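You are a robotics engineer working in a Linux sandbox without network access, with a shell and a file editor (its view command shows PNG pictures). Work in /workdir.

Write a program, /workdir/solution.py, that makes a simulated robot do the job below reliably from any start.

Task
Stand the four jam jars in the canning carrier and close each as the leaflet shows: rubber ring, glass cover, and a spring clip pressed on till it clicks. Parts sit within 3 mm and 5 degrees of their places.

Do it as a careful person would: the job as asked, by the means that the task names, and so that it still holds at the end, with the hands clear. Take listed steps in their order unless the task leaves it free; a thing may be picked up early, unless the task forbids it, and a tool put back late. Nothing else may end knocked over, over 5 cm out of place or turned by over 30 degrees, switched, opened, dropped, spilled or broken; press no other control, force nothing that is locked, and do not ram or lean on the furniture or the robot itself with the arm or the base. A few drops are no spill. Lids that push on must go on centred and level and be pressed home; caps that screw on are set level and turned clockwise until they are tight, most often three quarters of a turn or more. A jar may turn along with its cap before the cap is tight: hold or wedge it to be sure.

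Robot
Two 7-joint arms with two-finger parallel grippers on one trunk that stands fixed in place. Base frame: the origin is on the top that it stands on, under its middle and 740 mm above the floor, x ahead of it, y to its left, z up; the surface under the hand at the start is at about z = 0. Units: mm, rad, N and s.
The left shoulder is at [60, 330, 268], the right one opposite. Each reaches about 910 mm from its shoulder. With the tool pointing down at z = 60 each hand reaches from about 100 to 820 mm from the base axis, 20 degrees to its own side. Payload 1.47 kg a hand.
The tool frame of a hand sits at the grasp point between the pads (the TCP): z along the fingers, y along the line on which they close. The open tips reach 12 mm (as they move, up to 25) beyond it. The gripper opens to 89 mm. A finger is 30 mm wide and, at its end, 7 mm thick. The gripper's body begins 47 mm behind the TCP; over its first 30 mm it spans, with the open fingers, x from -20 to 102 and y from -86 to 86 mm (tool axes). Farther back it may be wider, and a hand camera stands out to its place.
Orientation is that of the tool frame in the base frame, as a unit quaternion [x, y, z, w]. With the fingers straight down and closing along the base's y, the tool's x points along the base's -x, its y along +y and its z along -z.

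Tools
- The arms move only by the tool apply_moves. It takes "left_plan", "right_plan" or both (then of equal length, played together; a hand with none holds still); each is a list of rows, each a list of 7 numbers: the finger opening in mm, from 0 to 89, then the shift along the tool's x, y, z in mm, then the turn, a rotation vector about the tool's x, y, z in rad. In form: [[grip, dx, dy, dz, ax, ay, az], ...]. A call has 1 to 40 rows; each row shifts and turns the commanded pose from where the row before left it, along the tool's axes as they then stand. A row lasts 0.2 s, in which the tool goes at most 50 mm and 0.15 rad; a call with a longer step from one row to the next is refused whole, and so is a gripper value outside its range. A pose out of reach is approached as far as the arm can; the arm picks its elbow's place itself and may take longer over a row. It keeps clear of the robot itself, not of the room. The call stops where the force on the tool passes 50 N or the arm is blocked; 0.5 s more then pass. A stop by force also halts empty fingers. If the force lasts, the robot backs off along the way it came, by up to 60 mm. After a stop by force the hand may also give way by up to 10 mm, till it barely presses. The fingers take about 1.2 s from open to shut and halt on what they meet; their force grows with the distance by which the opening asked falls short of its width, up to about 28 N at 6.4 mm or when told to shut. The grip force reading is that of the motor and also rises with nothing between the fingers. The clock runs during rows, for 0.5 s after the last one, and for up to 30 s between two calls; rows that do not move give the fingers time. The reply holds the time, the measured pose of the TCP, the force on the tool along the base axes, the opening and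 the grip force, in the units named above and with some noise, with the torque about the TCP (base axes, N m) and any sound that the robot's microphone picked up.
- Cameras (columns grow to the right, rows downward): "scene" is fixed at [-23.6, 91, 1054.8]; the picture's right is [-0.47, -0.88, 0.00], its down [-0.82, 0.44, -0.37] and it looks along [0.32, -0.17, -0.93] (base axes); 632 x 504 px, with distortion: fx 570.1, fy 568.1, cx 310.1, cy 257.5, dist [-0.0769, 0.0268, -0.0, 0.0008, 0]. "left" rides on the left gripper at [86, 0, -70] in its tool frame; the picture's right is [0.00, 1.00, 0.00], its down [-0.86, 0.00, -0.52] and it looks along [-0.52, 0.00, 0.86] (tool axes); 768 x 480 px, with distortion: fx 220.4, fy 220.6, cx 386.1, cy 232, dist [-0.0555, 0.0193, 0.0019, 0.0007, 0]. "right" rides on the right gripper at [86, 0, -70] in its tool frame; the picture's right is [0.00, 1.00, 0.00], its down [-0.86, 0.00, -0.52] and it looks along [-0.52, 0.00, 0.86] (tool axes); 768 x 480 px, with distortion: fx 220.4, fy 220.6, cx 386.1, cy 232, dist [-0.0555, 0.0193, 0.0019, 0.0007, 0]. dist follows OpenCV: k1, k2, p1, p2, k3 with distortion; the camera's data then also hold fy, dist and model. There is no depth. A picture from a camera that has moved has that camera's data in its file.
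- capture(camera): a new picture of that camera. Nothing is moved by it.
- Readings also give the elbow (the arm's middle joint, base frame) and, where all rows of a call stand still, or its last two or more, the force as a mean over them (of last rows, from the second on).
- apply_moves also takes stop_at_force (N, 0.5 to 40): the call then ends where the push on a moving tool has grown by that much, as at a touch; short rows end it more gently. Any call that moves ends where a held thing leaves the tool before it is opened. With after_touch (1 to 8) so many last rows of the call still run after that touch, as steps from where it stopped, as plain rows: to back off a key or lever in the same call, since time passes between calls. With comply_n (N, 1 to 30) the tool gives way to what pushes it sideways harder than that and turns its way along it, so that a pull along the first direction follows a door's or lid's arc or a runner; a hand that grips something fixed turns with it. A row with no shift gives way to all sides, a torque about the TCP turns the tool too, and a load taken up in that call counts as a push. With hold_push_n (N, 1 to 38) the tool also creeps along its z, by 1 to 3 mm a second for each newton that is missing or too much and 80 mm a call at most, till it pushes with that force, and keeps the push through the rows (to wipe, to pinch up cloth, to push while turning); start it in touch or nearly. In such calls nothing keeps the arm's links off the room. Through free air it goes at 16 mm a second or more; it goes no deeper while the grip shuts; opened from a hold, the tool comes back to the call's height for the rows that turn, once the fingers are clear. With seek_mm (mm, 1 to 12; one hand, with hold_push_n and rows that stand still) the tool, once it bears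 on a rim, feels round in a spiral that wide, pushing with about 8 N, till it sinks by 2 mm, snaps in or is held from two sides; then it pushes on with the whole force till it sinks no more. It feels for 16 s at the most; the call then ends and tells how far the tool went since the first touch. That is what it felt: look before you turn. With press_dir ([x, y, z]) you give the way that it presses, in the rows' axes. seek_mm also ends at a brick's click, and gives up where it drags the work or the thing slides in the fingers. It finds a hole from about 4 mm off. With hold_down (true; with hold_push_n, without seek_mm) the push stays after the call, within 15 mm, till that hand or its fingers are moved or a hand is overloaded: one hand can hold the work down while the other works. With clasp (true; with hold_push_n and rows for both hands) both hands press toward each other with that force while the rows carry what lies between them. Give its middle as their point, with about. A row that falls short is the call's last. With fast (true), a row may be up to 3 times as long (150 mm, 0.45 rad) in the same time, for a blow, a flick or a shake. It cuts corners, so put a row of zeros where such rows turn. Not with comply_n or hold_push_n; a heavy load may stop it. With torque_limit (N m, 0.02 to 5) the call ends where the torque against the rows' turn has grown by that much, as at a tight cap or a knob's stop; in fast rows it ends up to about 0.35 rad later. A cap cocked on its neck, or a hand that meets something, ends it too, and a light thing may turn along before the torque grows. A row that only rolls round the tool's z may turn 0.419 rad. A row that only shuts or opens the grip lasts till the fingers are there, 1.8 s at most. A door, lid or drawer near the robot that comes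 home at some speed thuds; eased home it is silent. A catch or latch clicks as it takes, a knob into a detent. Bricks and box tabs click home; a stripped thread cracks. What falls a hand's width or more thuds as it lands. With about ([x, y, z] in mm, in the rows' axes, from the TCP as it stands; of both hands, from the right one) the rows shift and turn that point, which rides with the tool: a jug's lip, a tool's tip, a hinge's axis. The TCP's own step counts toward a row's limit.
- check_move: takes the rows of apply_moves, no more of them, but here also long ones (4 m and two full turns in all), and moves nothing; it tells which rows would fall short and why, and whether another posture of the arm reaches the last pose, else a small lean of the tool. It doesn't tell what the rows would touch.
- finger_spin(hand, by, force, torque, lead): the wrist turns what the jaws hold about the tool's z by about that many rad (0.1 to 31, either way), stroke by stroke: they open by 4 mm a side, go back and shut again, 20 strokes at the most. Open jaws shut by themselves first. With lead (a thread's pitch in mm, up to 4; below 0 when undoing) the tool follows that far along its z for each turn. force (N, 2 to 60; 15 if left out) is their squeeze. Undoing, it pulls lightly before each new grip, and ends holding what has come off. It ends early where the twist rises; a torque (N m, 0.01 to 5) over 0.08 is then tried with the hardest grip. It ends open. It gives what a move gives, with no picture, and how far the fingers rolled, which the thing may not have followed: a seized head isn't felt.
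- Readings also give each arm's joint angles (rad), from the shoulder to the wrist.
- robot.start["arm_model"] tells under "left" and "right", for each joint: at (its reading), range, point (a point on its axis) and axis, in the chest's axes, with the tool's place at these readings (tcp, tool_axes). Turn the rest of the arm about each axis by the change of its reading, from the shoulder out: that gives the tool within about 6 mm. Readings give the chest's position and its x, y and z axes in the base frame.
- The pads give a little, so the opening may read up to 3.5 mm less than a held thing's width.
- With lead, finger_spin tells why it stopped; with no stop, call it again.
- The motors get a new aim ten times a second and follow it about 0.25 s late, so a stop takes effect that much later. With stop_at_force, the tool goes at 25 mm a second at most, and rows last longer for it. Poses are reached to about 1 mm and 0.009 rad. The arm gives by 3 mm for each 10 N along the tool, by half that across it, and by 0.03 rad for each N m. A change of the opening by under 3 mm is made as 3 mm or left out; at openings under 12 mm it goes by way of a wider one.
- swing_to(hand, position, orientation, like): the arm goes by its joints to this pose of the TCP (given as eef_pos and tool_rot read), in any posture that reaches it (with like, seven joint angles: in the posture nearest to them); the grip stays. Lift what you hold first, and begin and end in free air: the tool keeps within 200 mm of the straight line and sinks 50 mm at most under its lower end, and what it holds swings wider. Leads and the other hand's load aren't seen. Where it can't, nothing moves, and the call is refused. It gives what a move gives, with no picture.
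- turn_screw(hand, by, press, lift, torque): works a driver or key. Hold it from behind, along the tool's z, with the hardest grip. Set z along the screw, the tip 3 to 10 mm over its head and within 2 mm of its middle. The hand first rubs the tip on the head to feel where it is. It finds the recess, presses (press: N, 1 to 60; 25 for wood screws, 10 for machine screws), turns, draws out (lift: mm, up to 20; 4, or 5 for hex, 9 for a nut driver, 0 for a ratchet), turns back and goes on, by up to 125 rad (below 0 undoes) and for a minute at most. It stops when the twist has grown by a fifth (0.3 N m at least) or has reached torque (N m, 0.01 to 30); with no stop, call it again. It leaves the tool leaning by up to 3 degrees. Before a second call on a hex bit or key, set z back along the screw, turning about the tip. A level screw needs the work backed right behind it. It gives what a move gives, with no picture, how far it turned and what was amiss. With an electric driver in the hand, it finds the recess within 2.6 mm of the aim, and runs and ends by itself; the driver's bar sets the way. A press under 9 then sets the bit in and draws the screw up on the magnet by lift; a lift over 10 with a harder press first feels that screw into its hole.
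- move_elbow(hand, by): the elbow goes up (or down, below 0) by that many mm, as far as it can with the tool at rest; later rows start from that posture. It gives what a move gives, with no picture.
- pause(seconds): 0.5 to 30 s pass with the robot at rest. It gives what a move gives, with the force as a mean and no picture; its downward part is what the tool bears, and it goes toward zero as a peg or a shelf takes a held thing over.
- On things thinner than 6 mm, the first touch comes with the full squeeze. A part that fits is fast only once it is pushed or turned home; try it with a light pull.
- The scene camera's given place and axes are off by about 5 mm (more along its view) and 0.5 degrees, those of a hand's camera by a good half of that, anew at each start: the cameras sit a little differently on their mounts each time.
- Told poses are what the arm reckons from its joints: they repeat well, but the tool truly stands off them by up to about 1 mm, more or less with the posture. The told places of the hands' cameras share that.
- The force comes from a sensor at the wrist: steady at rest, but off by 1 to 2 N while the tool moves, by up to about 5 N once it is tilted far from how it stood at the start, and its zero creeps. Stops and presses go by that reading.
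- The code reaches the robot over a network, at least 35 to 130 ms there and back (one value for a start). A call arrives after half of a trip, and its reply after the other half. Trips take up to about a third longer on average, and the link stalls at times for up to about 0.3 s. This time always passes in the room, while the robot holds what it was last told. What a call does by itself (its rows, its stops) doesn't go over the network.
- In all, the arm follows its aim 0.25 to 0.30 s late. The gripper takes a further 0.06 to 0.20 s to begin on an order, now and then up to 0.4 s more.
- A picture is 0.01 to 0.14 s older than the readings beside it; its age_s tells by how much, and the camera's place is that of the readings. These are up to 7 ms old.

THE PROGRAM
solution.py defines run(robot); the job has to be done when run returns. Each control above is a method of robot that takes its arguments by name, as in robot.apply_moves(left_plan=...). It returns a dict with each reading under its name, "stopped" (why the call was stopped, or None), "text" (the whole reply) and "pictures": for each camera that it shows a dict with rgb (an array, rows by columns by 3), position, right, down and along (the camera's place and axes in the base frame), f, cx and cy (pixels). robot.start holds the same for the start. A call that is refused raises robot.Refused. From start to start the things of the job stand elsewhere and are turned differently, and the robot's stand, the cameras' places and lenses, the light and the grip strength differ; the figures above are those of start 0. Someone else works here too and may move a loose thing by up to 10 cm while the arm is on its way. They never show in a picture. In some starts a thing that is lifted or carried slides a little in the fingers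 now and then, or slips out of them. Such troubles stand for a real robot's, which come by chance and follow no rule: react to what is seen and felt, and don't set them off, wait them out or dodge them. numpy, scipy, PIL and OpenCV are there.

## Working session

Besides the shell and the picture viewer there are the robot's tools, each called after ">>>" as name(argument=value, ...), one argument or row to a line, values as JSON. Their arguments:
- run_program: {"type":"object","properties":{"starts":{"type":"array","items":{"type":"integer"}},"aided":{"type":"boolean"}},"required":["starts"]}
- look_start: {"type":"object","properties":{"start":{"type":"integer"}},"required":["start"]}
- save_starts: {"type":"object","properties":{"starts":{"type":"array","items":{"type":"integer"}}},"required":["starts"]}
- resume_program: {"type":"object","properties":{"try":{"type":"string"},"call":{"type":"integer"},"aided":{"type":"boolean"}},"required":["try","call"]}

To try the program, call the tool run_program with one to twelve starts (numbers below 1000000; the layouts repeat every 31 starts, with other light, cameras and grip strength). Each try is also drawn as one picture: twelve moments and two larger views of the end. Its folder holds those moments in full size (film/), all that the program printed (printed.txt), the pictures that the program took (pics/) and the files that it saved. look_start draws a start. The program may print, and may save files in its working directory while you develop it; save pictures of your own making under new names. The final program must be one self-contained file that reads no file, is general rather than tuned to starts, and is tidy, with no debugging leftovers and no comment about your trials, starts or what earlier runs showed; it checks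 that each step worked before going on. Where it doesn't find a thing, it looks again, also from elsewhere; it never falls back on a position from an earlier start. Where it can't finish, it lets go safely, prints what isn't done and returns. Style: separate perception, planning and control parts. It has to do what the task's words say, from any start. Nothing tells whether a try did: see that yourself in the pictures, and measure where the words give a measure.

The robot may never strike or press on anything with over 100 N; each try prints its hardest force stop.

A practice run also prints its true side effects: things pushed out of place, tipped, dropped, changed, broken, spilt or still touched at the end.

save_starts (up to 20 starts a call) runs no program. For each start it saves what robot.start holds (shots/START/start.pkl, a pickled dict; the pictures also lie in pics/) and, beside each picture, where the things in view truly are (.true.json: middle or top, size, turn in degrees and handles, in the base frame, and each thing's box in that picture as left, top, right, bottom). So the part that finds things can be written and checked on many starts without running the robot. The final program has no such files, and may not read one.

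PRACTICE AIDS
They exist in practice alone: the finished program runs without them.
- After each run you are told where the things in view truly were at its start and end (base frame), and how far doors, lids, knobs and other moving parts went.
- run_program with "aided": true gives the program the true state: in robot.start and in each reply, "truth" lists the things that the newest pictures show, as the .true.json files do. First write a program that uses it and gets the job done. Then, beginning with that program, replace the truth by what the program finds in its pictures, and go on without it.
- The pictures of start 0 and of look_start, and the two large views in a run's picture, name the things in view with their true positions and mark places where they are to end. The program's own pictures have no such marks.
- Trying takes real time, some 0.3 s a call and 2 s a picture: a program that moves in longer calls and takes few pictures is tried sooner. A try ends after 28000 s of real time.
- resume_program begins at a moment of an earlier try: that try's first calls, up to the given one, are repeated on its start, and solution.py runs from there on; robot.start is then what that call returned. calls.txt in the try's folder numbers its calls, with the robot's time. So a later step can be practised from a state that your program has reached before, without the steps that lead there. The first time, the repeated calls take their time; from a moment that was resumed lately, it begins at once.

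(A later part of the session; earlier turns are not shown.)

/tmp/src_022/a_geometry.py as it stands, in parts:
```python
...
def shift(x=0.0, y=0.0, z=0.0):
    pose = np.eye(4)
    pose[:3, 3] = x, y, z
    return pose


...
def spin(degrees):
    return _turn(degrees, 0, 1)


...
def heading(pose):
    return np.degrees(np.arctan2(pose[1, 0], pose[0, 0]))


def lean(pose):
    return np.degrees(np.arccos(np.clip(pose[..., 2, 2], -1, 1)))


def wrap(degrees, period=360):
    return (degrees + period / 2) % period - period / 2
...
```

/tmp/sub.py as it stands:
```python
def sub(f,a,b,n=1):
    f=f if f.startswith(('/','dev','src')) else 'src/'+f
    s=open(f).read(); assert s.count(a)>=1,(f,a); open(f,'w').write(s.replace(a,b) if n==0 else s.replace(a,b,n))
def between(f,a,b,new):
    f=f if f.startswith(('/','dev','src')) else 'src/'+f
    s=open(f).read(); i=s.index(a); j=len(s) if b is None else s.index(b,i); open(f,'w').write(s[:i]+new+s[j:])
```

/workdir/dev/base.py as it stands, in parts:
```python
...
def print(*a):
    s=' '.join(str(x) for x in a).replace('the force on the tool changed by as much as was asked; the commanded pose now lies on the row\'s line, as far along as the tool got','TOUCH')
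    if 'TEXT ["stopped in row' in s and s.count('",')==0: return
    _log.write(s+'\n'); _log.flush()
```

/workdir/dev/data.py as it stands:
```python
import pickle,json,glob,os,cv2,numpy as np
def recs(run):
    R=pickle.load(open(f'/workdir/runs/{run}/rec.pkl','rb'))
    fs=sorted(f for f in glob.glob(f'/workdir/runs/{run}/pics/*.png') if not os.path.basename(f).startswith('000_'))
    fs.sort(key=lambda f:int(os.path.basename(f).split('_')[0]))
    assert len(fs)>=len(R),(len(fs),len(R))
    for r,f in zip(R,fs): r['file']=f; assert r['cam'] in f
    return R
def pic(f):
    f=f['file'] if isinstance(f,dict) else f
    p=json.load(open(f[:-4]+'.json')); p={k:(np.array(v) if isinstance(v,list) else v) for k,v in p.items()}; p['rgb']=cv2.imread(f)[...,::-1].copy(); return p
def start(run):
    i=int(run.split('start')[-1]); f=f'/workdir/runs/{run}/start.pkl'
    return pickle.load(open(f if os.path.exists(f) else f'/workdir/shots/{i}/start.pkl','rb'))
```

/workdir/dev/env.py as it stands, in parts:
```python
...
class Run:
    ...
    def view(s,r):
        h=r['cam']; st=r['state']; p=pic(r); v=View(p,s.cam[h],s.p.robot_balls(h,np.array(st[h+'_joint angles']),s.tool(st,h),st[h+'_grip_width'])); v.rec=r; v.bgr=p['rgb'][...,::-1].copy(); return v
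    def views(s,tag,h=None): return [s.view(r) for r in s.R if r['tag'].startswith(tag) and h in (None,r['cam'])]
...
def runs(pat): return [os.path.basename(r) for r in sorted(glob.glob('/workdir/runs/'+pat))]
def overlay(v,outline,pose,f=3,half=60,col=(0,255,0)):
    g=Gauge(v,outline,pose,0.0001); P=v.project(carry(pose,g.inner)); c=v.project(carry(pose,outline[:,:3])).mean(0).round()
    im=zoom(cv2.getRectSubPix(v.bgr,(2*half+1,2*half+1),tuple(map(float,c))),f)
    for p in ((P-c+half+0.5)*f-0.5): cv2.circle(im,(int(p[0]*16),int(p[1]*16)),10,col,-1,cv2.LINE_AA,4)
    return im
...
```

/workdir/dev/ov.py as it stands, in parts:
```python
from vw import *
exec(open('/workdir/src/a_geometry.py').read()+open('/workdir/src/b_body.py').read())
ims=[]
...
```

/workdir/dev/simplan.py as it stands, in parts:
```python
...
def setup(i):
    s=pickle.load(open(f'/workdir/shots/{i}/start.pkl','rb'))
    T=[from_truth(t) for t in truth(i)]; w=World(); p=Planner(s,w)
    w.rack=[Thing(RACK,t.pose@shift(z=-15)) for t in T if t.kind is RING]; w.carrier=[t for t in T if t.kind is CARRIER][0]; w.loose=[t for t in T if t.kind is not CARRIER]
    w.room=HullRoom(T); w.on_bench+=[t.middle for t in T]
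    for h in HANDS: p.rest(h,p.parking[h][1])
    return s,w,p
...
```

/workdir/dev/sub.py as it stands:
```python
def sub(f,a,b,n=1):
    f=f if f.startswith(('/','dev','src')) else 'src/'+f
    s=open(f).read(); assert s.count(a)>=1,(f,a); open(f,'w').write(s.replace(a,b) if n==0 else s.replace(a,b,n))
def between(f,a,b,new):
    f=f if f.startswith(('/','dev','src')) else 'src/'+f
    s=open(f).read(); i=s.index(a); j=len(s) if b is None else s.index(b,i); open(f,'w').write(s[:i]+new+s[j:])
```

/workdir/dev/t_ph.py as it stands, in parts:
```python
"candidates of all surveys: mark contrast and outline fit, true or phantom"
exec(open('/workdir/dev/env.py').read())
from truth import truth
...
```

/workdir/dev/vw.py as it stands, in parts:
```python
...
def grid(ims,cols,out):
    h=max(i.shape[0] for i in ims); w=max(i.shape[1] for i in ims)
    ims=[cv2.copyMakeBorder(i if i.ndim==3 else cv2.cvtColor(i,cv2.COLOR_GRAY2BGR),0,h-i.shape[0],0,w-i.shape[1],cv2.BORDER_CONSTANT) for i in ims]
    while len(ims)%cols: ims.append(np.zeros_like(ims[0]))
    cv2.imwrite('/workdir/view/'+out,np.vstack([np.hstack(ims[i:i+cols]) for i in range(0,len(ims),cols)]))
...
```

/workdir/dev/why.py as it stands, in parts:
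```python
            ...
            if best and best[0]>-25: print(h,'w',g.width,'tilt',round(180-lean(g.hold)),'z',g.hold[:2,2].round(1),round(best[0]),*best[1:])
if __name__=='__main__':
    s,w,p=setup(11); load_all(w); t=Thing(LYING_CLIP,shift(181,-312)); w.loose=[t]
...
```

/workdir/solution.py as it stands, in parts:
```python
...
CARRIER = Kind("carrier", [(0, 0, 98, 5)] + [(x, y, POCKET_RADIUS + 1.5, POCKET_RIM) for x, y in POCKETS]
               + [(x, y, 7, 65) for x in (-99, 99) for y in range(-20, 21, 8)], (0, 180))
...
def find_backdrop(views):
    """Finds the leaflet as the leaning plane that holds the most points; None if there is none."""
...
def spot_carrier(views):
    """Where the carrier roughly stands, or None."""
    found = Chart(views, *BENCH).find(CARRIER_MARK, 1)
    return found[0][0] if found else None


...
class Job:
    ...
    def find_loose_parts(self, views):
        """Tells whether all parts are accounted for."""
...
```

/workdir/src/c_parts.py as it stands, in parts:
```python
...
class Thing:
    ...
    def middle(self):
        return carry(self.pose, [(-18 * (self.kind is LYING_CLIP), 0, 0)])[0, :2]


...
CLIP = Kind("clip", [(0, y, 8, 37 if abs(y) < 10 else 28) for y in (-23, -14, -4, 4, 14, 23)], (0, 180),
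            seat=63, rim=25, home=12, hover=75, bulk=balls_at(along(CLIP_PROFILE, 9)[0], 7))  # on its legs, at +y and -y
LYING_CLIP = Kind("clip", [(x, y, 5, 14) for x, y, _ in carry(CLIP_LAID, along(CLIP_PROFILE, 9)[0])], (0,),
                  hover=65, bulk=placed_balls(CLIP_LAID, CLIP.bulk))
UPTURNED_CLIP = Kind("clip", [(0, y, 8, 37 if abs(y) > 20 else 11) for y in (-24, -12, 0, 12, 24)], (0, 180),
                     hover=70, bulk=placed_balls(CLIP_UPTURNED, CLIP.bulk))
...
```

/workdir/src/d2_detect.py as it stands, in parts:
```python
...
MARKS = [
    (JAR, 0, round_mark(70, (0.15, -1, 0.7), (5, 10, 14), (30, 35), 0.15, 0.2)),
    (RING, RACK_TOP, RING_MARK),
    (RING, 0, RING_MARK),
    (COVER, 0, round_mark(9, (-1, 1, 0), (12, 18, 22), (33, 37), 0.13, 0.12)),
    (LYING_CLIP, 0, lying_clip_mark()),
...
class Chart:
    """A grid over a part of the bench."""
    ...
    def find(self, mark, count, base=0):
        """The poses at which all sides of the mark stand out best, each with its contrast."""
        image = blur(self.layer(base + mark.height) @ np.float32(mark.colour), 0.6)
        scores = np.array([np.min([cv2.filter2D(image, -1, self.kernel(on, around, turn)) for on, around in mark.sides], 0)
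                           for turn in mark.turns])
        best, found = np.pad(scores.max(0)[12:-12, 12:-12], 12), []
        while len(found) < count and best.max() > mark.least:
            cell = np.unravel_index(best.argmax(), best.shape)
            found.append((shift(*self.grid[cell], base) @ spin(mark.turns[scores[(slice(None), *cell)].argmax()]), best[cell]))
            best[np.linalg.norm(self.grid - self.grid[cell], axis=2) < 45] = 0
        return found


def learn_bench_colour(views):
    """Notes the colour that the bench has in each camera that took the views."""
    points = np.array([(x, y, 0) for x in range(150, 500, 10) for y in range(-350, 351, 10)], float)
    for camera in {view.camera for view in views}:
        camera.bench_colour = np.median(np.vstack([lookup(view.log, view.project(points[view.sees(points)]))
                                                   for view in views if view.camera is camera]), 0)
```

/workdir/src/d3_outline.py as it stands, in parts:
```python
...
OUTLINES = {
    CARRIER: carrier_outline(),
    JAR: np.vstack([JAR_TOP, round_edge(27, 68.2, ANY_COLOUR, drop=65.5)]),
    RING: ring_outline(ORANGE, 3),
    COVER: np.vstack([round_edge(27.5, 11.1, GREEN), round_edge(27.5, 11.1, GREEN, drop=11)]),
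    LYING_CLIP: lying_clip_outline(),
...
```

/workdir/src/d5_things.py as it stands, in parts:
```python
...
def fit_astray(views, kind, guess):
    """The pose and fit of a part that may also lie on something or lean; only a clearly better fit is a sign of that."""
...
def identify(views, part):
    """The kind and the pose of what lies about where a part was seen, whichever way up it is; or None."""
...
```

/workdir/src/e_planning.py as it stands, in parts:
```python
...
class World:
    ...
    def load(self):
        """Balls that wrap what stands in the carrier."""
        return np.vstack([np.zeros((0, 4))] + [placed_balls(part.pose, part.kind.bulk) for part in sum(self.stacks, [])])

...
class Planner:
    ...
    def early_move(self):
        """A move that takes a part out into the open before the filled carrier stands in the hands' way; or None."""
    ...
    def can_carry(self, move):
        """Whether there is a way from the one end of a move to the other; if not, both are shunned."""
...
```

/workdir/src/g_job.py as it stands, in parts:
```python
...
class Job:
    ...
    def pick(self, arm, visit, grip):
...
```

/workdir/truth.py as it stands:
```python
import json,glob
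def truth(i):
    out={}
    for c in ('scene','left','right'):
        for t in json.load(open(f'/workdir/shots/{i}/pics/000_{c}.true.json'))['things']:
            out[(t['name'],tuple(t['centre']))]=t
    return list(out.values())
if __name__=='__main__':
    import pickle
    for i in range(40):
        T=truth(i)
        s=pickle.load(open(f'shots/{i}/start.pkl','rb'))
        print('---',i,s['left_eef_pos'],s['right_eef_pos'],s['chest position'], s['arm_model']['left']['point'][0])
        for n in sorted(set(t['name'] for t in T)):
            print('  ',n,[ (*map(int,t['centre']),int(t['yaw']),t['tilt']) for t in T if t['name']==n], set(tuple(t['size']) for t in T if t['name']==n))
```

```bash
cd /workdir && cat > dev/t_id.py <<'EOF'
exec(open('/workdir/dev/env.py').read())
KN=lambda k:[n for n in _KN if globals()[n] is k][0]
def go(run,a,b):
    r=Run(run); sv=r.views('survey')[:12]; learn_bench_colour(sv)
    V=[r.view(x) for x in r.R if a<=x['n']<=b]
    print(run,[v.rec['n'] for v in V])
    T={}
    for v in V:
        for t in v.rec['truth'] or []:
            if 'clip' in t['name']: T[tuple(t['centre'])]=t
    tool=V[0].tool[:2,3]
    t=min(T.values(),key=lambda t:np.linalg.norm(np.array(t['centre'][:2])-tool)); print(t['centre'],t['yaw'],t['tilt'])
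    for kind in (LYING_CLIP,CLIP,UPTURNED_CLIP):
        part=Thing(kind,shift(*t['centre'][:2])@spin(t['yaw']+30))
        t0=time.process_time(); f=identify(V,part)
        print('  guess',KN(kind),'->',f and (KN(f[0]),f[1][:3,3].round(1),round(heading(f[1])),round(lean(f[1]))),round(time.process_time()-t0,1))
    ch=Chart(V,part.middle-70,part.middle+70)
    for kind,base,mark in MARKS:
        if kind.name=='clip':
            for pose,c in ch.find(mark,1,base):
                p,s=fit_astray(V,kind,pose); print('    ',KN(kind),'contrast',round(float(c),2),'score',round(s,2),p[:3,3].round(1),round(heading(p)),round(lean(p)))
go('022_start38',681,691); go('022_start38',1119,1129); go('022_start47',796,806)
EOF
python3 dev/t_id.py
```

```text
022_start38 [681, 685, 688, 691]
[383.0, -8.0, 7.0] 84.0 90Traceback (most recent call last):
  File "/workdir/dev/t_id.py", line 22, in <module>
    go('022_start38',681,691); go('022_start38',1119,1129); go('022_start47',796,806)
    ~~^^^^^^^^^^^^^^^^^^^^^^^
  File "/workdir/dev/t_id.py", line 16, in go
    print('  guess',KN(kind),'->',f and (KN(f[0]),f[1][:3,3].round(1),round(heading(f[1])),round(lean(f[1]))),round(time.process_time()-t0,1))
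                    ~~^^^^^^
  File "/workdir/dev/t_id.py", line 2, in <lambda>
    KN=lambda k:[n for n in _KN if globals()[n] is k][0]
                            ^^^
NameError: name '_KN' is not defined. Did you mean: 'KN'?
```

```bash
cd /workdir && sed -i "s/^KN=.*/KN=lambda k:[n for n in ('JAR','RING','COVER','CLIP','LYING_CLIP','CARRIER','UPTURNED_COVER','UPTURNED_CLIP') if globals()[n] is k][0]/; s/t=min(T.values().*/t=min(T.values(),key=lambda t:np.linalg.norm(np.array(t['centre'][:2])-tool)+500*(t['tilt']==90)); print(T.keys(),t['centre'],t['yaw'],t['tilt'])/" dev/t_id.py && python3 dev/t_id.py
```

```text
022_start38 [681, 685, 688, 691]
dict_keys([(438.0, -305.0, 19.0), (383.0, -8.0, 7.0), (417.0, -250.0, 7.0)]) [438.0, -305.0, 19.0] -110.0 0
  guess LYING_CLIP -> ('CLIP', array([ 435.9, -303.6,    0. ]), 159, 0) 3.2
  guess CLIP -> ('CLIP', array([ 435.9, -303.8,    0. ]), 159, 0) 2.8
  guess UPTURNED_CLIP -> ('CLIP', array([ 435.9, -303.8,    0. ]), 159, 0) 2.9
     LYING_CLIP contrast 0.11 score 0.05 [ 419.1 -292.2    9.3] -98 0
     CLIP contrast 0.33 score 0.3 [ 435.9 -303.8    0. ] 159 0
     UPTURNED_CLIP contrast 0.33 score 0.22 [ 426.5 -331.1    2. ] -177 0
022_start38 [1119, 1123, 1126, 1129]
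dict_keys([(251.0, 28.0, 82.0), (139.0, -18.0, 82.0), (170.0, 61.0, 82.0)]) [251.0, 28.0, 82.0] -22.0 0
  guess LYING_CLIP -> ('CLIP', array([261.6,  35.6,  15.1]), 40, 0) 9.6
  guess CLIP -> ('CLIP', array([247.8,  27.9,   0. ]), 16, 0) 8.6
  guess UPTURNED_CLIP -> ('UPTURNED_CLIP', array([259.1,  31.9,   0. ]), 18, 0) 9.6
     LYING_CLIP contrast 0.07 score 0.03 [266.2  22.    0. ] -66 0
     CLIP contrast 0.24 score 0.22 [272.7  47.8   0. ] 24 0
     UPTURNED_CLIP contrast 0.23 score 0.25 [275.2  45.8   0. ] 19 0
022_start47 [796, 800, 803, 806]Traceback (most recent call last):
  File "/workdir/dev/t_id.py", line 22, in <module>
    go('022_start38',681,691); go('022_start38',1119,1129); go('022_start47',796,806)
                                                            ~~^^^^^^^^^^^^^^^^^^^^^^^
  File "/workdir/dev/t_id.py", line 12, in go
    t=min(T.values(),key=lambda t:np.linalg.norm(np.array(t['centre'][:2])-tool)+500*(t['tilt']==90)); print(T.keys(),t['centre'],t['yaw'],t['tilt'])
ValueError: min() iterable argument is empty
```

```bash
cd /workdir && grep -n -E "^(67[5-9]|68[0-9]|69[0-3]) |MOVE|STOCK|TROUBLE" runs/022_start38/log.txt | awk -F: '$1>1150' | cut -c1-220 | head -60
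```

```text
1185:675 swing l [360.0, 59.6, 330.3] F [-0.2, -0.3, 1.0] w 88.0 0.1 t 818.2 1722 dq 0.02 q [0.754, -0.253, -0.016, 2.011, -0.007, 1.386, 1.264]  
1186:676 apply l [360.1, 60.0, 330.1] F [0.0, -0.3, 0.5] w 88.0 0.0 t 819.2 1724   
1187:677 capture left work
1188:STOCK True [('clip', 383, -8, 0, 174), ('clipS', 439, -305, 0, 160), ('clip', 418, -249, 0, 160), ('clipS', 352, 57, 0, 159)] carrier [195.14, 4.51] -21.91 leaflet [554.43, -105.06]
1189:MOVE left clip [352.0, 57.0, 0.0] -> seat [140.0, -19.0, 63.0] tilt 0 w 21.6 cost 1.17 cpu 0.07
1190:678 apply l [360.1, 59.9, 330.0] F [0.0, -0.2, 0.6] w 32.3 0.0 t 825.8 1737   
1191:679 swing l [352.3, 57.3, 127.7] F [-0.2, -0.5, 0.6] w 32.3 0.0 t 827.6 1740 dq 0.05 q [0.799, -0.084, -0.047, 2.449, -0.007, 0.775, 0.393]  
1192:680 apply l [352.4, 57.3, 128.1] F [0.1, -0.4, 0.3] w 32.3 0.1 t 828.6 1741   
1193:681 capture left work
1195:682 apply l [352.5, 57.3, 140.3] F [-0.1, -0.3, 0.2] w 32.3 0.0 t 829.5 1743   
1197:683 swing l [312.0, 36.6, 157.5] F [-0.3, 0.0, 0.6] w 32.3 0.0 t 831.4 1746 dq 0.02 q [0.878, -0.182, -0.016, 2.452, -0.009, 0.871, 1.335]  
1198:684 apply l [312.2, 36.6, 157.5] F [-0.1, 0.0, 0.4] w 32.3 0.0 t 832.4 1748   
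1199:685 capture left work
1200:686 swing l [319.2, 87.6, 157.0] F [-0.5, -0.4, 0.3] w 32.3 0.1 t 834.9 1751 dq 0.01 q [0.757, -0.293, -0.007, 2.56, 0.002, 0.871, 0.002]  
1201:687 apply l [319.3, 87.4, 157.0] F [-0.3, -0.5, 0.5] w 32.3 0.1 t 835.9 1752   
1202:688 capture left work
1203:689 swing l [369.9, 99.0, 157.2] F [-0.3, -0.2, 0.2] w 32.3 0.0 t 838.3 1757 dq 0.01 q [0.651, -0.18, -0.012, 2.45, -0.002, 0.873, -1.328]  
1204:690 apply l [369.7, 99.0, 157.3] F [-0.2, -0.6, 0.4] w 32.3 0.1 t 839.3 1758   
1205:691 capture left work
1210:TROUBLE a clip is not quite where it was seen
1211:692 apply l [369.7, 99.0, 157.3] F [-0.2, -0.4, 0.6] w 32.3 0.1 t 842.4 1765   
1212:693 apply l [369.7, 99.0, 157.3] F [-0.2, -0.3, 0.3] w 32.3 0.0 t 843.2 1766   
1214:MOVE left clip [354.0, 62.0, 0.0] -> seat [140.0, -19.0, 63.0] tilt 0 w 21.6 cost 1.02 cpu 0.09
1229:TROUBLE the fingers missed a clip
1273:STOCK True [('clip', 383, -8, 0, 174), ('clipS', 439, -305, 0, 160), ('clip', 418, -249, 0, 160), ('clip', -86, 14, 0, 72)] carrier [195.14, 4.51] -21.91 leaflet [554.43, -105.06]
1274:MOVE right clip [439.0, -305.0, 0.0] -> seat [251.0, 28.0, 63.0] tilt 0 w 21.6 cost 0.95 cpu 0.05
1362:MOVE right clip [365.0, -6.0, 0.0] -> spot [445.0, -105.0, 0.0] tilt 0 w 61 cost 5.77 cpu 30.85
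1378:TROUBLE a clip slipped out of the fingers
1422:STOCK True [('clip', 423, -4, 0, 1), ('clip', 418, -249, 0, 160), ('clip', -98, 31, 0, 3)] carrier [195.14, 4.51] -21.91 leaflet [554.43, -105.06]
1423:MOVE left clip [441.0, -4.0, 0.0] -> spot [490.0, 210.0, 0.0] tilt 0 w 61 cost 5.75 cpu 31.83
1470:MOVE left clip [489.0, 210.0, 0.0] -> spot [400.0, 315.0, 0.0] tilt 55 w 61 cost 2.96 cpu 1.9
1515:MOVE left clip [399.0, 313.0, 0.0] -> seat [140.0, -19.0, 63.0] tilt 0 w 21.6 cost 0.19 cpu 0.03
1607:MOVE left clip [401.0, -243.0, 0.0] -> spot [400.0, 30.0, 0.0] tilt 0 w 61 cost 5.95 cpu 26.03
1660:MOVE left clip [400.0, 28.0, 0.0] -> spot [355.0, 345.0, 0.0] tilt 55 w 61 cost 3.12 cpu 4.14
1704:MOVE left clip [354.0, 345.0, 0.0] -> seat [171.0, 60.0, 63.0] tilt 0 w 21.6 cost 0.25 cpu 0.02
1795:NOMOVE [('clip', [-98.0, 31.0])]
1885:STOCK True [('clip', 363, 75, 0, 159)] carrier [195.14, 4.51] -21.91 leaflet [554.43, -105.06]
1886:MOVE right clip [346.0, 82.0, 0.0] -> spot [445.0, -315.0, 0.0] tilt 55 w 61 cost 4.85 cpu 2.78
1908:TROUBLE a clip is not where it was seen
1952:STOCK True [('clip', -86, 22, 0, 71)] carrier [195.14, 4.51] -21.91 leaflet [554.43, -105.06]
1953:NOMOVE [('clip', [-86.0, 22.0])]
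2043:STOCK True [('clip', 362, 75, 0, 160)] carrier [195.14, 4.51] -21.91 leaflet [554.43, -105.06]
2044:MOVE right clip [345.0, 81.0, 0.0] -> spot [445.0, -315.0, 0.0] tilt 55 w 61 cost 5.61 cpu 3.19
2066:TROUBLE a clip is not where it was seen
2131:STOCK True [('clip', -96, 35, 0, -9)] carrier [195.37, 5.68] -21.47 leaflet [554.43, -105.06]
2132:NOMOVE [('clip', [-96.0, 35.0])]
2222:STOCK True [('clip', -100, 39, 0, 0)] carrier [195.37, 5.68] -21.47 leaflet [554.43, -105.06]
2223:NOMOVE [('clip', [-100.0, 39.0])]
2224:TROUBLE no clip was found that can be brought to its place
```

```bash
cd /workdir && F=2 HALF=70 python3 dev/show.py 022_start38 681 685 688 691 1119 1123 1126 1129; cat dev/show.py
```

```text
"show.py run n1 n2 ... : pictures of capture calls with the fitted outlines (n or a-b; -r raw)"
exec(open('/workdir/dev/env.py').read())
ims=[]; raw='-r' in sys.argv; args=[a for a in sys.argv[1:] if a[0]!='-']; half=int(os.environ.get('HALF',70)); f=float(os.environ.get('F',2))
for a in args:
    if 'start' in a: r=Run(a); N=pickle.load(open(f'/workdir/runs/{a}/notes.pkl','rb')); continue
    lo,hi=map(int,(a.split('-')*2)[:2])
    for i,rec in enumerate(r.R):
        if lo<=rec['n']<=hi:
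            v=r.view(rec); ns=[n for n in N if n['rec']==i and n['what'] not in ('tip ','wide')]
            cs=[v.project(carry(n['pose'],(SEATED_OUTLINES if n.get('seated') else OUTLINES)[globals()[n['kind']]][:,:3])).mean(0) for n in ns if n['kind']!='CARRIER' or len(ns)==1]
            c=(np.mean(cs,0) if cs else np.array([386.,240])).round()
            im=zoom(cv2.getRectSubPix(v.bgr,(2*half+1,2*half+1),tuple(map(float,c))),f); im=(255*(im/255.)**0.75).astype(np.uint8)
            for n in ns*(not raw):
                g=Gauge(v,(SEATED_OUTLINES if n.get('seated') else OUTLINES)[globals()[n['kind']]],n['pose'],1e-4); P=v.project(carry(n['pose'],g.inner[::2]))
                for p in ((P-c+half+0.5)*f-0.5): cv2.circle(im,(int(p[0]*16),int(p[1]*16)),12,(0,255,255) if n['what']=='hand' else (0,255,0),-1,cv2.LINE_AA,4)
            cv2.putText(im,'%s:%d'%(r.name.split('start')[1],rec['n']),(3,12),0,0.45,(255,255,255)); ims.append(im)
grid(ims,min(len(ims),int(1450/ims[0].shape[1])),'a.png')
```

```bash
cd /workdir && grep -n -E "MOVE|STOCK|TROUBLE" runs/022_start47/log.txt | tail -22| cut -c1-220; cat > dev/t_id.py <<'EOF'
exec(open('/workdir/dev/env.py').read())
KN=lambda k:[n for n in ('JAR','RING','COVER','CLIP','LYING_CLIP','CARRIER','UPTURNED_COVER','UPTURNED_CLIP') if globals()[n] is k][0]
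ims=[]
def go(run,a,b,spot,yaw):
    r=Run(run); sv=r.views('survey')[:12]; learn_bench_colour(sv)
    V=[r.view(x) for x in r.R if a<=x['n']<=b]
    print(run,[v.rec['n'] for v in V])
    for kind in (LYING_CLIP,CLIP,UPTURNED_CLIP):
        part=Thing(kind,shift(*spot)@spin(yaw))
        t0=time.process_time(); f=identify(V,part)
        print('  guess',KN(kind),'->',f and (KN(f[0]),f[1][:3,3].round(1),round(heading(f[1])),round(lean(f[1]))),round(time.process_time()-t0,1))
    ims.extend(overlay(v,OUTLINES[f[0]],f[1],3,55) for v in V)
    ch=Chart(V,part.middle-70,part.middle+70)
    for kind,base,mark in MARKS:
        if kind.name=='clip':
            for pose,c in ch.find(mark,1,base):
                p,s=fit_astray(V,kind,pose); print('    ',KN(kind),'contrast',round(float(c),2),'score',round(s,2),p[:3,3].round(1),round(heading(p)),round(lean(p)))
if __name__=='__main__':
    go('022_start38',681,691,(352,57),159); go('022_start38',1119,1129,(362,75),159)
    grid(ims,4,'a.png')
EOF
python3 dev/t_id.py
```

```text
1388:TROUBLE the fingers missed a clip
1432:STOCK False [('clip', 602, 164, 0, -150), ('clip', 752, -192, 0, -138), ('clip', 746, 222, 0, -92)] carrier [512.84, -191.43] 46.21 leaflet [478.35, 235.56]
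1470:STOCK False [('clip', 602, 164, 0, -150), ('clip', 745, 222, 0, -92), ('clip', 752, -193, 0, -140)] carrier [512.84, -191.43] 46.21 leaflet [478.35, 235.56]
1471:MOVE left clip [586.0, 155.0, 0.0] -> spot [265.0, -150.0, 0.0] tilt 0 w 61 cost 4.91 cpu 18.81
1520:MOVE left clip [267.0, -154.0, 0.0] -> spot [280.0, -30.0, 0.0] tilt 55 w 61 cost 1.94 cpu 1.86
1565:MOVE left clip [281.0, -28.0, 0.0] -> seat [514.0, -131.0, 63.0] tilt 0 w 21.6 cost 0.02 cpu 0.02
1662:MOVE right clip [738.0, -204.0, 0.0] -> spot [280.0, -60.0, 0.0] tilt 0 w 61 cost 5.64 cpu 16.4
1713:MOVE left clip [278.0, -60.0, 0.0] -> spot [160.0, 165.0, 0.0] tilt 55 w 61 cost 3.11 cpu 4.64
1762:MOVE right clip [161.0, 166.0, 0.0] -> seat [513.0, -250.0, 63.0] tilt 0 w 21.6 cost 1.34 cpu 0.05
1861:MOVE left clip [744.0, 204.0, 0.0] -> spot [280.0, 60.0, 0.0] tilt 0 w 61 cost 7.91 cpu 12.91
1916:MOVE right clip [279.0, 56.0, 0.0] -> spot [160.0, -165.0, 0.0] tilt 55 w 61 cost 2.88 cpu 3.13
1963:MOVE left clip [161.0, -166.0, 0.0] -> seat [451.0, -192.0, 63.0] tilt 0 w 21.6 cost 1.11 cpu 0.02
1990:TROUBLE a clip slipped out of the fingers
2034:STOCK True [('clip', 583, 163, 0, -119), ('clip', 178, -176, 0, -178)] carrier [512.84, -191.43] 46.21 leaflet [478.35, 235.56]
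2035:MOVE right clip [160.0, -177.0, 0.0] -> spot [280.0, 60.0, 0.0] tilt 55 w 61 cost 3.97 cpu 4.23
2080:MOVE left clip [278.0, 60.0, 0.0] -> seat [451.0, -192.0, 63.0] tilt 0 w 21.6 cost 1.42 cpu 0.03
2185:MOVE left clip [574.0, 147.0, 0.0] -> spot [280.0, -60.0, 0.0] tilt 0 w 61 cost 5.68 cpu 23.02
2232:MOVE left clip [282.0, -62.0, 0.0] -> spot [160.0, 105.0, 0.0] tilt 55 w 61 cost 3.16 cpu 4.59
2283:MOVE right clip [165.0, 99.0, 0.0] -> seat [572.0, -189.0, 63.0] tilt 0 w 21.6 cost 1.54 cpu 0.03
2424:MOVE right clip [570.0, -187.0, 63.0] -> seat [572.0, -189.0, 63.0] tilt 0 w 21.6 cost 0.62 cpu 0.02
2561:MOVE right clip [572.0, -187.0, 63.0] -> seat [574.0, -188.0, 63.0] tilt 0 w 21.6 cost 0.62 cpu 0.02
2701:MOVE right clip [575.0, -186.0, 63.0] -> seat [574.0, -189.0, 63.0] tilt 0 w 21.6 cost 0.62 cpu 0.02
022_start38 [681, 685, 688, 691]
  guess LYING_CLIP -> ('UPTURNED_CLIP', array([350.4,  59. ,   0. ]), 161, 0) 12.3
  guess CLIP -> ('UPTURNED_CLIP', array([350.4,  59. ,   0. ]), 161, 0) 11.6
  guess UPTURNED_CLIP -> ('UPTURNED_CLIP', array([350.4,  59. ,   0. ]), 161, 0) 11.2
     LYING_CLIP contrast 0.15 score 0.07 [333.4  70.9   0. ] 161 0
     CLIP contrast 0.37 score 0.31 [354.   61.3   0. ] 161 0
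     UPTURNED_CLIP contrast 0.44 score 0.44 [350.4  59.    0. ] 161 0
022_start38 [1119, 1123, 1126, 1129]
  guess LYING_CLIP -> ('UPTURNED_CLIP', array([362.5,  70.4,   0. ]), 160, 0) 11.8
  guess CLIP -> ('UPTURNED_CLIP', array([363. ,  71.7,   0. ]), 160, 0) 10.9
  guess UPTURNED_CLIP -> ('UPTURNED_CLIP', array([363. ,  71.7,   0. ]), 160, 0) 12.0
     LYING_CLIP contrast 0.15 score 0.05 [345.4  81.4   0. ] 161 0
     CLIP contrast 0.4 score 0.3 [363.3  68.9   0. ] 157 0
     UPTURNED_CLIP contrast 0.46 score 0.4 [363.   71.7   0. ] 160 0
```

View /workdir/view/a.png

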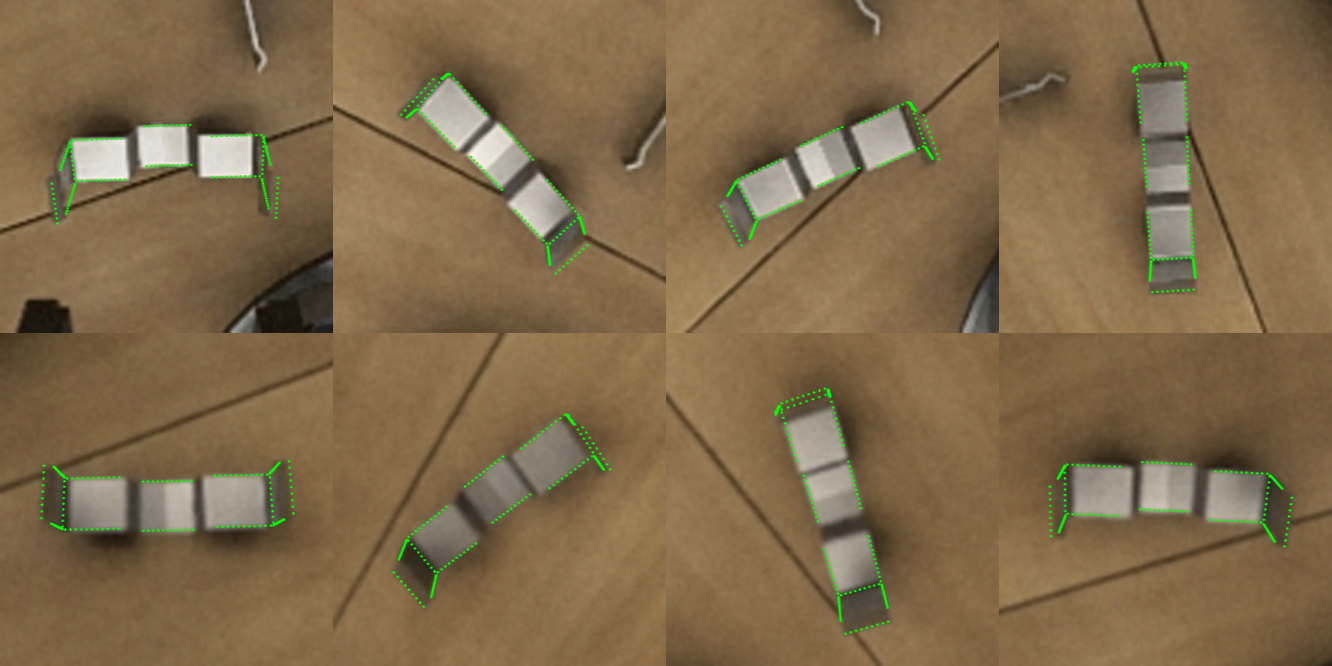

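```bash
cd /workdir && cat > dev/t_id2.py <<'EOF'
exec(open('/workdir/dev/env.py').read())
KN=lambda k:[n for n in ('JAR','RING','COVER','CLIP','LYING_CLIP','CARRIER','UPTURNED_COVER','UPTURNED_CLIP') if globals()[n] is k][0]
for run in runs('022*'):
    N=pickle.load(open(f'/workdir/runs/{run}/notes.pkl','rb')); r=None
    for n in N:
        if n['what']=='wide' and n['leeway'][2]==14 and n['nv']>1:
            if r is None: r=Run(run); learn_bench_colour(r.views('survey')[:12])
            V=[r.view(x) for x in r.R[n['rec']-n['nv']+1:n['rec']+1]]
            part=Thing(globals()[n['kind']],shift(z=-3)@n['guess']); f=identify(V,part); t=n['truth']
            print(run,r.R[n['rec']]['n'],n['kind'],part.pose[:3,3].round(),'->',f and (KN(f[0]),_c.round(1) if (_c:=Thing(*f).middle) is not None else 0,f[1][2,3].round(1),round(heading(f[1])),round(lean(f[1]))),t and (t['centre'],t['tilt']),flush=True)
EOF
timeout 560 python3 dev/t_id2.py
```

```text
022_start35 197 JAR [105. 203.   0.] -> ('JAR', array([105.4, 202.8]), np.float64(0.0), 0, 0) ([105.0, 203.0, 38.0], 0)
022_start38 691 CLIP [354.  62.   0.] -> ('UPTURNED_CLIP', array([350.4,  59. ]), np.float64(0.0), 161, 0) ([383.0, -8.0, 7.0], 90)
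022_start38 1129 LYING_CLIP [345.  82.   0.] -> ('UPTURNED_CLIP', array([362.9,  71.8]), np.float64(0.0), 161, 0) ([251.0, 28.0, 82.0], 0)
022_start38 1275 LYING_CLIP [345.  82.   0.] -> ('UPTURNED_CLIP', array([363. ,  71.9]), np.float64(0.0), 160, 0) ([251.0, 28.0, 82.0], 0)
022_start41 195 JAR [ 56. 187.   0.] -> ('JAR', array([ 56.3, 187.2]), np.float64(0.0), 0, 0) ([57.0, 190.0, 38.0], 0)
022_start41 381 COVER [442.  46.   0.] -> None ([448.0, -25.0, 6.0], 0)
022_start42 118 JAR [ 525. -106.    0.] -> ('JAR', array([ 517.6, -148.7]), np.float64(0.0), 0, 0) ([517.0, -150.0, 38.0], 0)
022_start42 603 LYING_CLIP [  74. -879.    0.] -> None ([130.0, -596.0, 7.0], 90)
022_start42 663 LYING_CLIP [  72. -872.    0.] -> None ([130.0, -596.0, 7.0], 90)
022_start46 155 JAR [383. 475.   0.] -> None ([315.0, 506.0, 38.0], 0)
022_start47 748 LYING_CLIP [601.  62.   0.] -> None None
022_start47 806 CLIP [659.  81.   0.] -> ('UPTURNED_CLIP', array([660.7,  81.4]), np.float64(0.0), 14, 0) None
022_start61 79 JAR [424. 328.   0.] -> ('JAR', array([462.1, 275.7]), np.float64(0.0), 0, 0) ([461.0, 276.0, 38.0], 0)
```

```bash
cd /workdir && cat > dev/t_early.py <<'EOF'
import sys; A=sys.argv[1:]; sys.argv=sys.argv[:1]
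exec(open('/workdir/dev/simplan.py').read())
for i in map(int,A):
    s,w,p=setup(i); t0=time.process_time(); out=[]
    for it in range(5):
        m=p.early_move()
        if not m: break
        out.append((m.hand,m.pick.target.kind.name,m.pick.target.middle.round().tolist(),m.place.pose[:2,3].round().tolist(),round(m.cost),p.can_carry(m)))
        w.loose.remove(m.pick.target); w.loose.append(Thing(m.place.target.kind,m.place.pose))
    print(i,out,round(time.process_time()-t0,1),flush=True)
EOF
timeout 560 python3 dev/t_early.py $(seq 0 30)
```

```text
0 [] 0.5
1 [] 0.3
2 [] 0.3
3 [] 0.3
4 [] 0.3
5 [] 0.4
6 [] 0.4
7 [] 0.5
8 [] 0.4
9 [] 0.3
10 [] 0.5
11 [('left', 'clip', [163.0, -312.0], [220.0, -15.0], 5, True)] 5.8
12 [] 0.5
13 [] 0.3
14 [] 0.5
15 [] 0.4
16 [] 0.3
17 [] 0.7
18 [] 0.3
19 [] 0.4
20 [] 0.3
21 [] 0.3
22 [] 0.3
23 [] 0.2
24 [] 0.3
25 [] 0.3
26 [] 0.3
27 [] 0.3
28 [] 0.4
29 [] 0.2
30 [] 0.3
```

```bash
cd /workdir && ./build.sh && (python3 -m pyflakes solution.py 2>&1 | head; awk 'length>120{print FILENAME": "FNR": "length}' src/*.py; free -m; nproc); cat build.sh; cat > dev/t_stock.py <<'EOF'
"first stock-taking offline, without close looks"
exec(open('/workdir/dev/env.py').read())
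for run in runs(sys.argv[1]):
    r=Run(run); V=r.views('survey')[:12]; learn_bench_colour(V)
    job=Job.__new__(Job); job.world,job.planner,job.misses=r.w,r.p,[]
    r.w.room=find_backdrop(V) or r.w.room; r.w.carrier=Thing(CARRIER,spot_carrier(V))
    job.arm=lambda h:h
    def ex(arm,part): print('   exam',arm,part.kind.name,part.middle.round()); return False
    job.examine=ex; t0=time.process_time()
    print(run,job.find_loose_parts(V),[(t.kind.name,*t.middle.round().astype(int).tolist()) for t in r.w.loose if t.kind.name=='clip'],round(time.process_time()-t0),flush=True)
EOF
timeout 500 python3 dev/t_stock.py '022*'
```

```text
python3.13: No module named pyflakes
src/c_parts.py: 78: 121
src/c_parts.py: 139: 125
src/d1_views.py: 64: 123
src/d2_detect.py: 35: 121
src/d2_detect.py: 84: 123
src/d2_detect.py: 89: 127
src/d3_outline.py: 70: 129
src/d3_outline.py: 101: 121
src/d5_things.py: 29: 121
src/d5_things.py: 47: 121
src/d5_things.py: 116: 121
src/e_planning.py: 64: 121
src/e_planning.py: 138: 121
src/e_planning.py: 214: 122
src/e_planning.py: 256: 139
src/e_planning.py: 304: 121
src/e_planning.py: 330: 122
src/e_planning.py: 364: 131
src/f_control.py: 92: 122
src/f_control.py: 113: 121
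src/g_job.py: 333: 122
               total        used        free      shared  buff/cache   available
Mem:            3984         357        3329          13         537        3627
Swap:              0           0           0
2
#!/bin/bash
# usage: build.sh [extra dev files]  -> solution.py
cd /workdir; cat src/[a-z]*_*.py "$@" > solution.py; python3 -m pyflakes solution.py 2>/dev/null | grep -v hooks | head; python3 -m py_compile solution.py
022_start31 True [('clip', 382, -506), ('clip', 508, -380), ('clip', 230, -526), ('clip', 168, -359)] 17
022_start35 True [('clip', 508, -236), ('clip', 501, -464), ('clip', 565, -375), ('clip', 178, -511)] 16
022_start38 True [('clip', 383, -8), ('clip', 418, -249), ('clip', 444, -334), ('clip', 377, -445)] 16
022_start41 True [('clip', 479, -186), ('clip', 119, -499), ('clip', 341, -465), ('clip', 164, -247)] 16
   exam right clip [ 372. -665.]
   exam right clip [ 573. -872.]
   exam right clip [ 482. -872.]
   exam right clip [ 627. -872.]
   exam right clip [ 352. -872.]
022_start42 False [('clip', 127, -595), ('clip', 488, -342), ('clip', 162, -312)] 19
022_start46 True [('clip', 398, -424), ('clip', 151, -218), ('clip', 289, -405), ('clip', 294, -326)] 15
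022_start47 True [('clip', 612, 80), ('clip', 747, 222), ('clip', 752, -193), ('clip', 711, 120)] 16
022_start61 True [('clip', 469, -243), ('clip', 468, -379), ('clip', 448, -108), ('clip', 385, -412)] 15
```

```bash
cd /workdir && cat > dev/lint.py <<'EOF'
import dis,builtins,types,ast,sys,re
src=open('/workdir/solution.py').read(); g={'__name__':'m'}; code=compile(src,'solution.py','exec'); sys.modules['m']=types.ModuleType('m'); exec(code,g)
def walk(c):
    for i in dis.get_instructions(c):
        if i.opname=='LOAD_GLOBAL' and i.argval not in g and not hasattr(builtins,i.argval): print('undefined',i.argval,c.co_name,i.positions.lineno)
    for k in c.co_consts:
        if isinstance(k,types.CodeType): walk(k)
walk(code)
T=ast.parse(src); attrs={n.attr for n in ast.walk(T) if isinstance(n,ast.Attribute) and isinstance(n.ctx,ast.Load)}; names={n.id for n in ast.walk(T) if isinstance(n,ast.Name) and isinstance(n.ctx,ast.Load)}
for n in ast.walk(T):
    if isinstance(n,(ast.FunctionDef,ast.ClassDef)) and n.name not in attrs|names and not n.name.startswith('__'): print('unused',n.name)
for k in g:
    if k not in names and not k.startswith('__') and k!='run': print('unused global',k)
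defs={n.name for n in ast.walk(T) if isinstance(n,ast.FunctionDef)}|{n.attr for n in ast.walk(T) if isinstance(n,ast.Attribute) and isinstance(n.ctx,ast.Store)}|{n.target.id for n in ast.walk(T) if isinstance(n,ast.AnnAssign)}
for n in ast.walk(T):
    if isinstance(n,ast.Attribute) and re.search(r'(^|\.)(self|arm|world|planner|chain|later|job|part|kind|grip|move|visit|place|view)$',ast.unparse(n.value)) and n.attr not in defs and not n.attr.isupper(): print('attr?',ast.unparse(n),n.lineno)
EOF
python3 dev/lint.py; ./build.sh dev/hooks.py dev/live.py
```

```text
unused lean
unused run
unused global lean
```

```bash
cd /workdir && python3 - <<'EOF'
exec(open('dev/sub.py').read())
sub('src/a_geometry.py','''def lean(pose):
    return np.degrees(np.arccos(np.clip(pose[..., 2, 2], -1, 1)))


''','')
s=open('dev/hooks.py').read()
open('dev/hooks.py','w').write(s+'def lean(pose): return np.degrees(np.arccos(np.clip(pose[..., 2, 2], -1, 1)))\n')
EOF
./build.sh dev/hooks.py dev/live.py; rm -rf /tmp/src_023; cp -r src /tmp/src_023; df -h /workdir | tail -1; du -sh runs
```

```text
/dev/vda        252G  4.7G   77G   6% /
3.0G	runs
```

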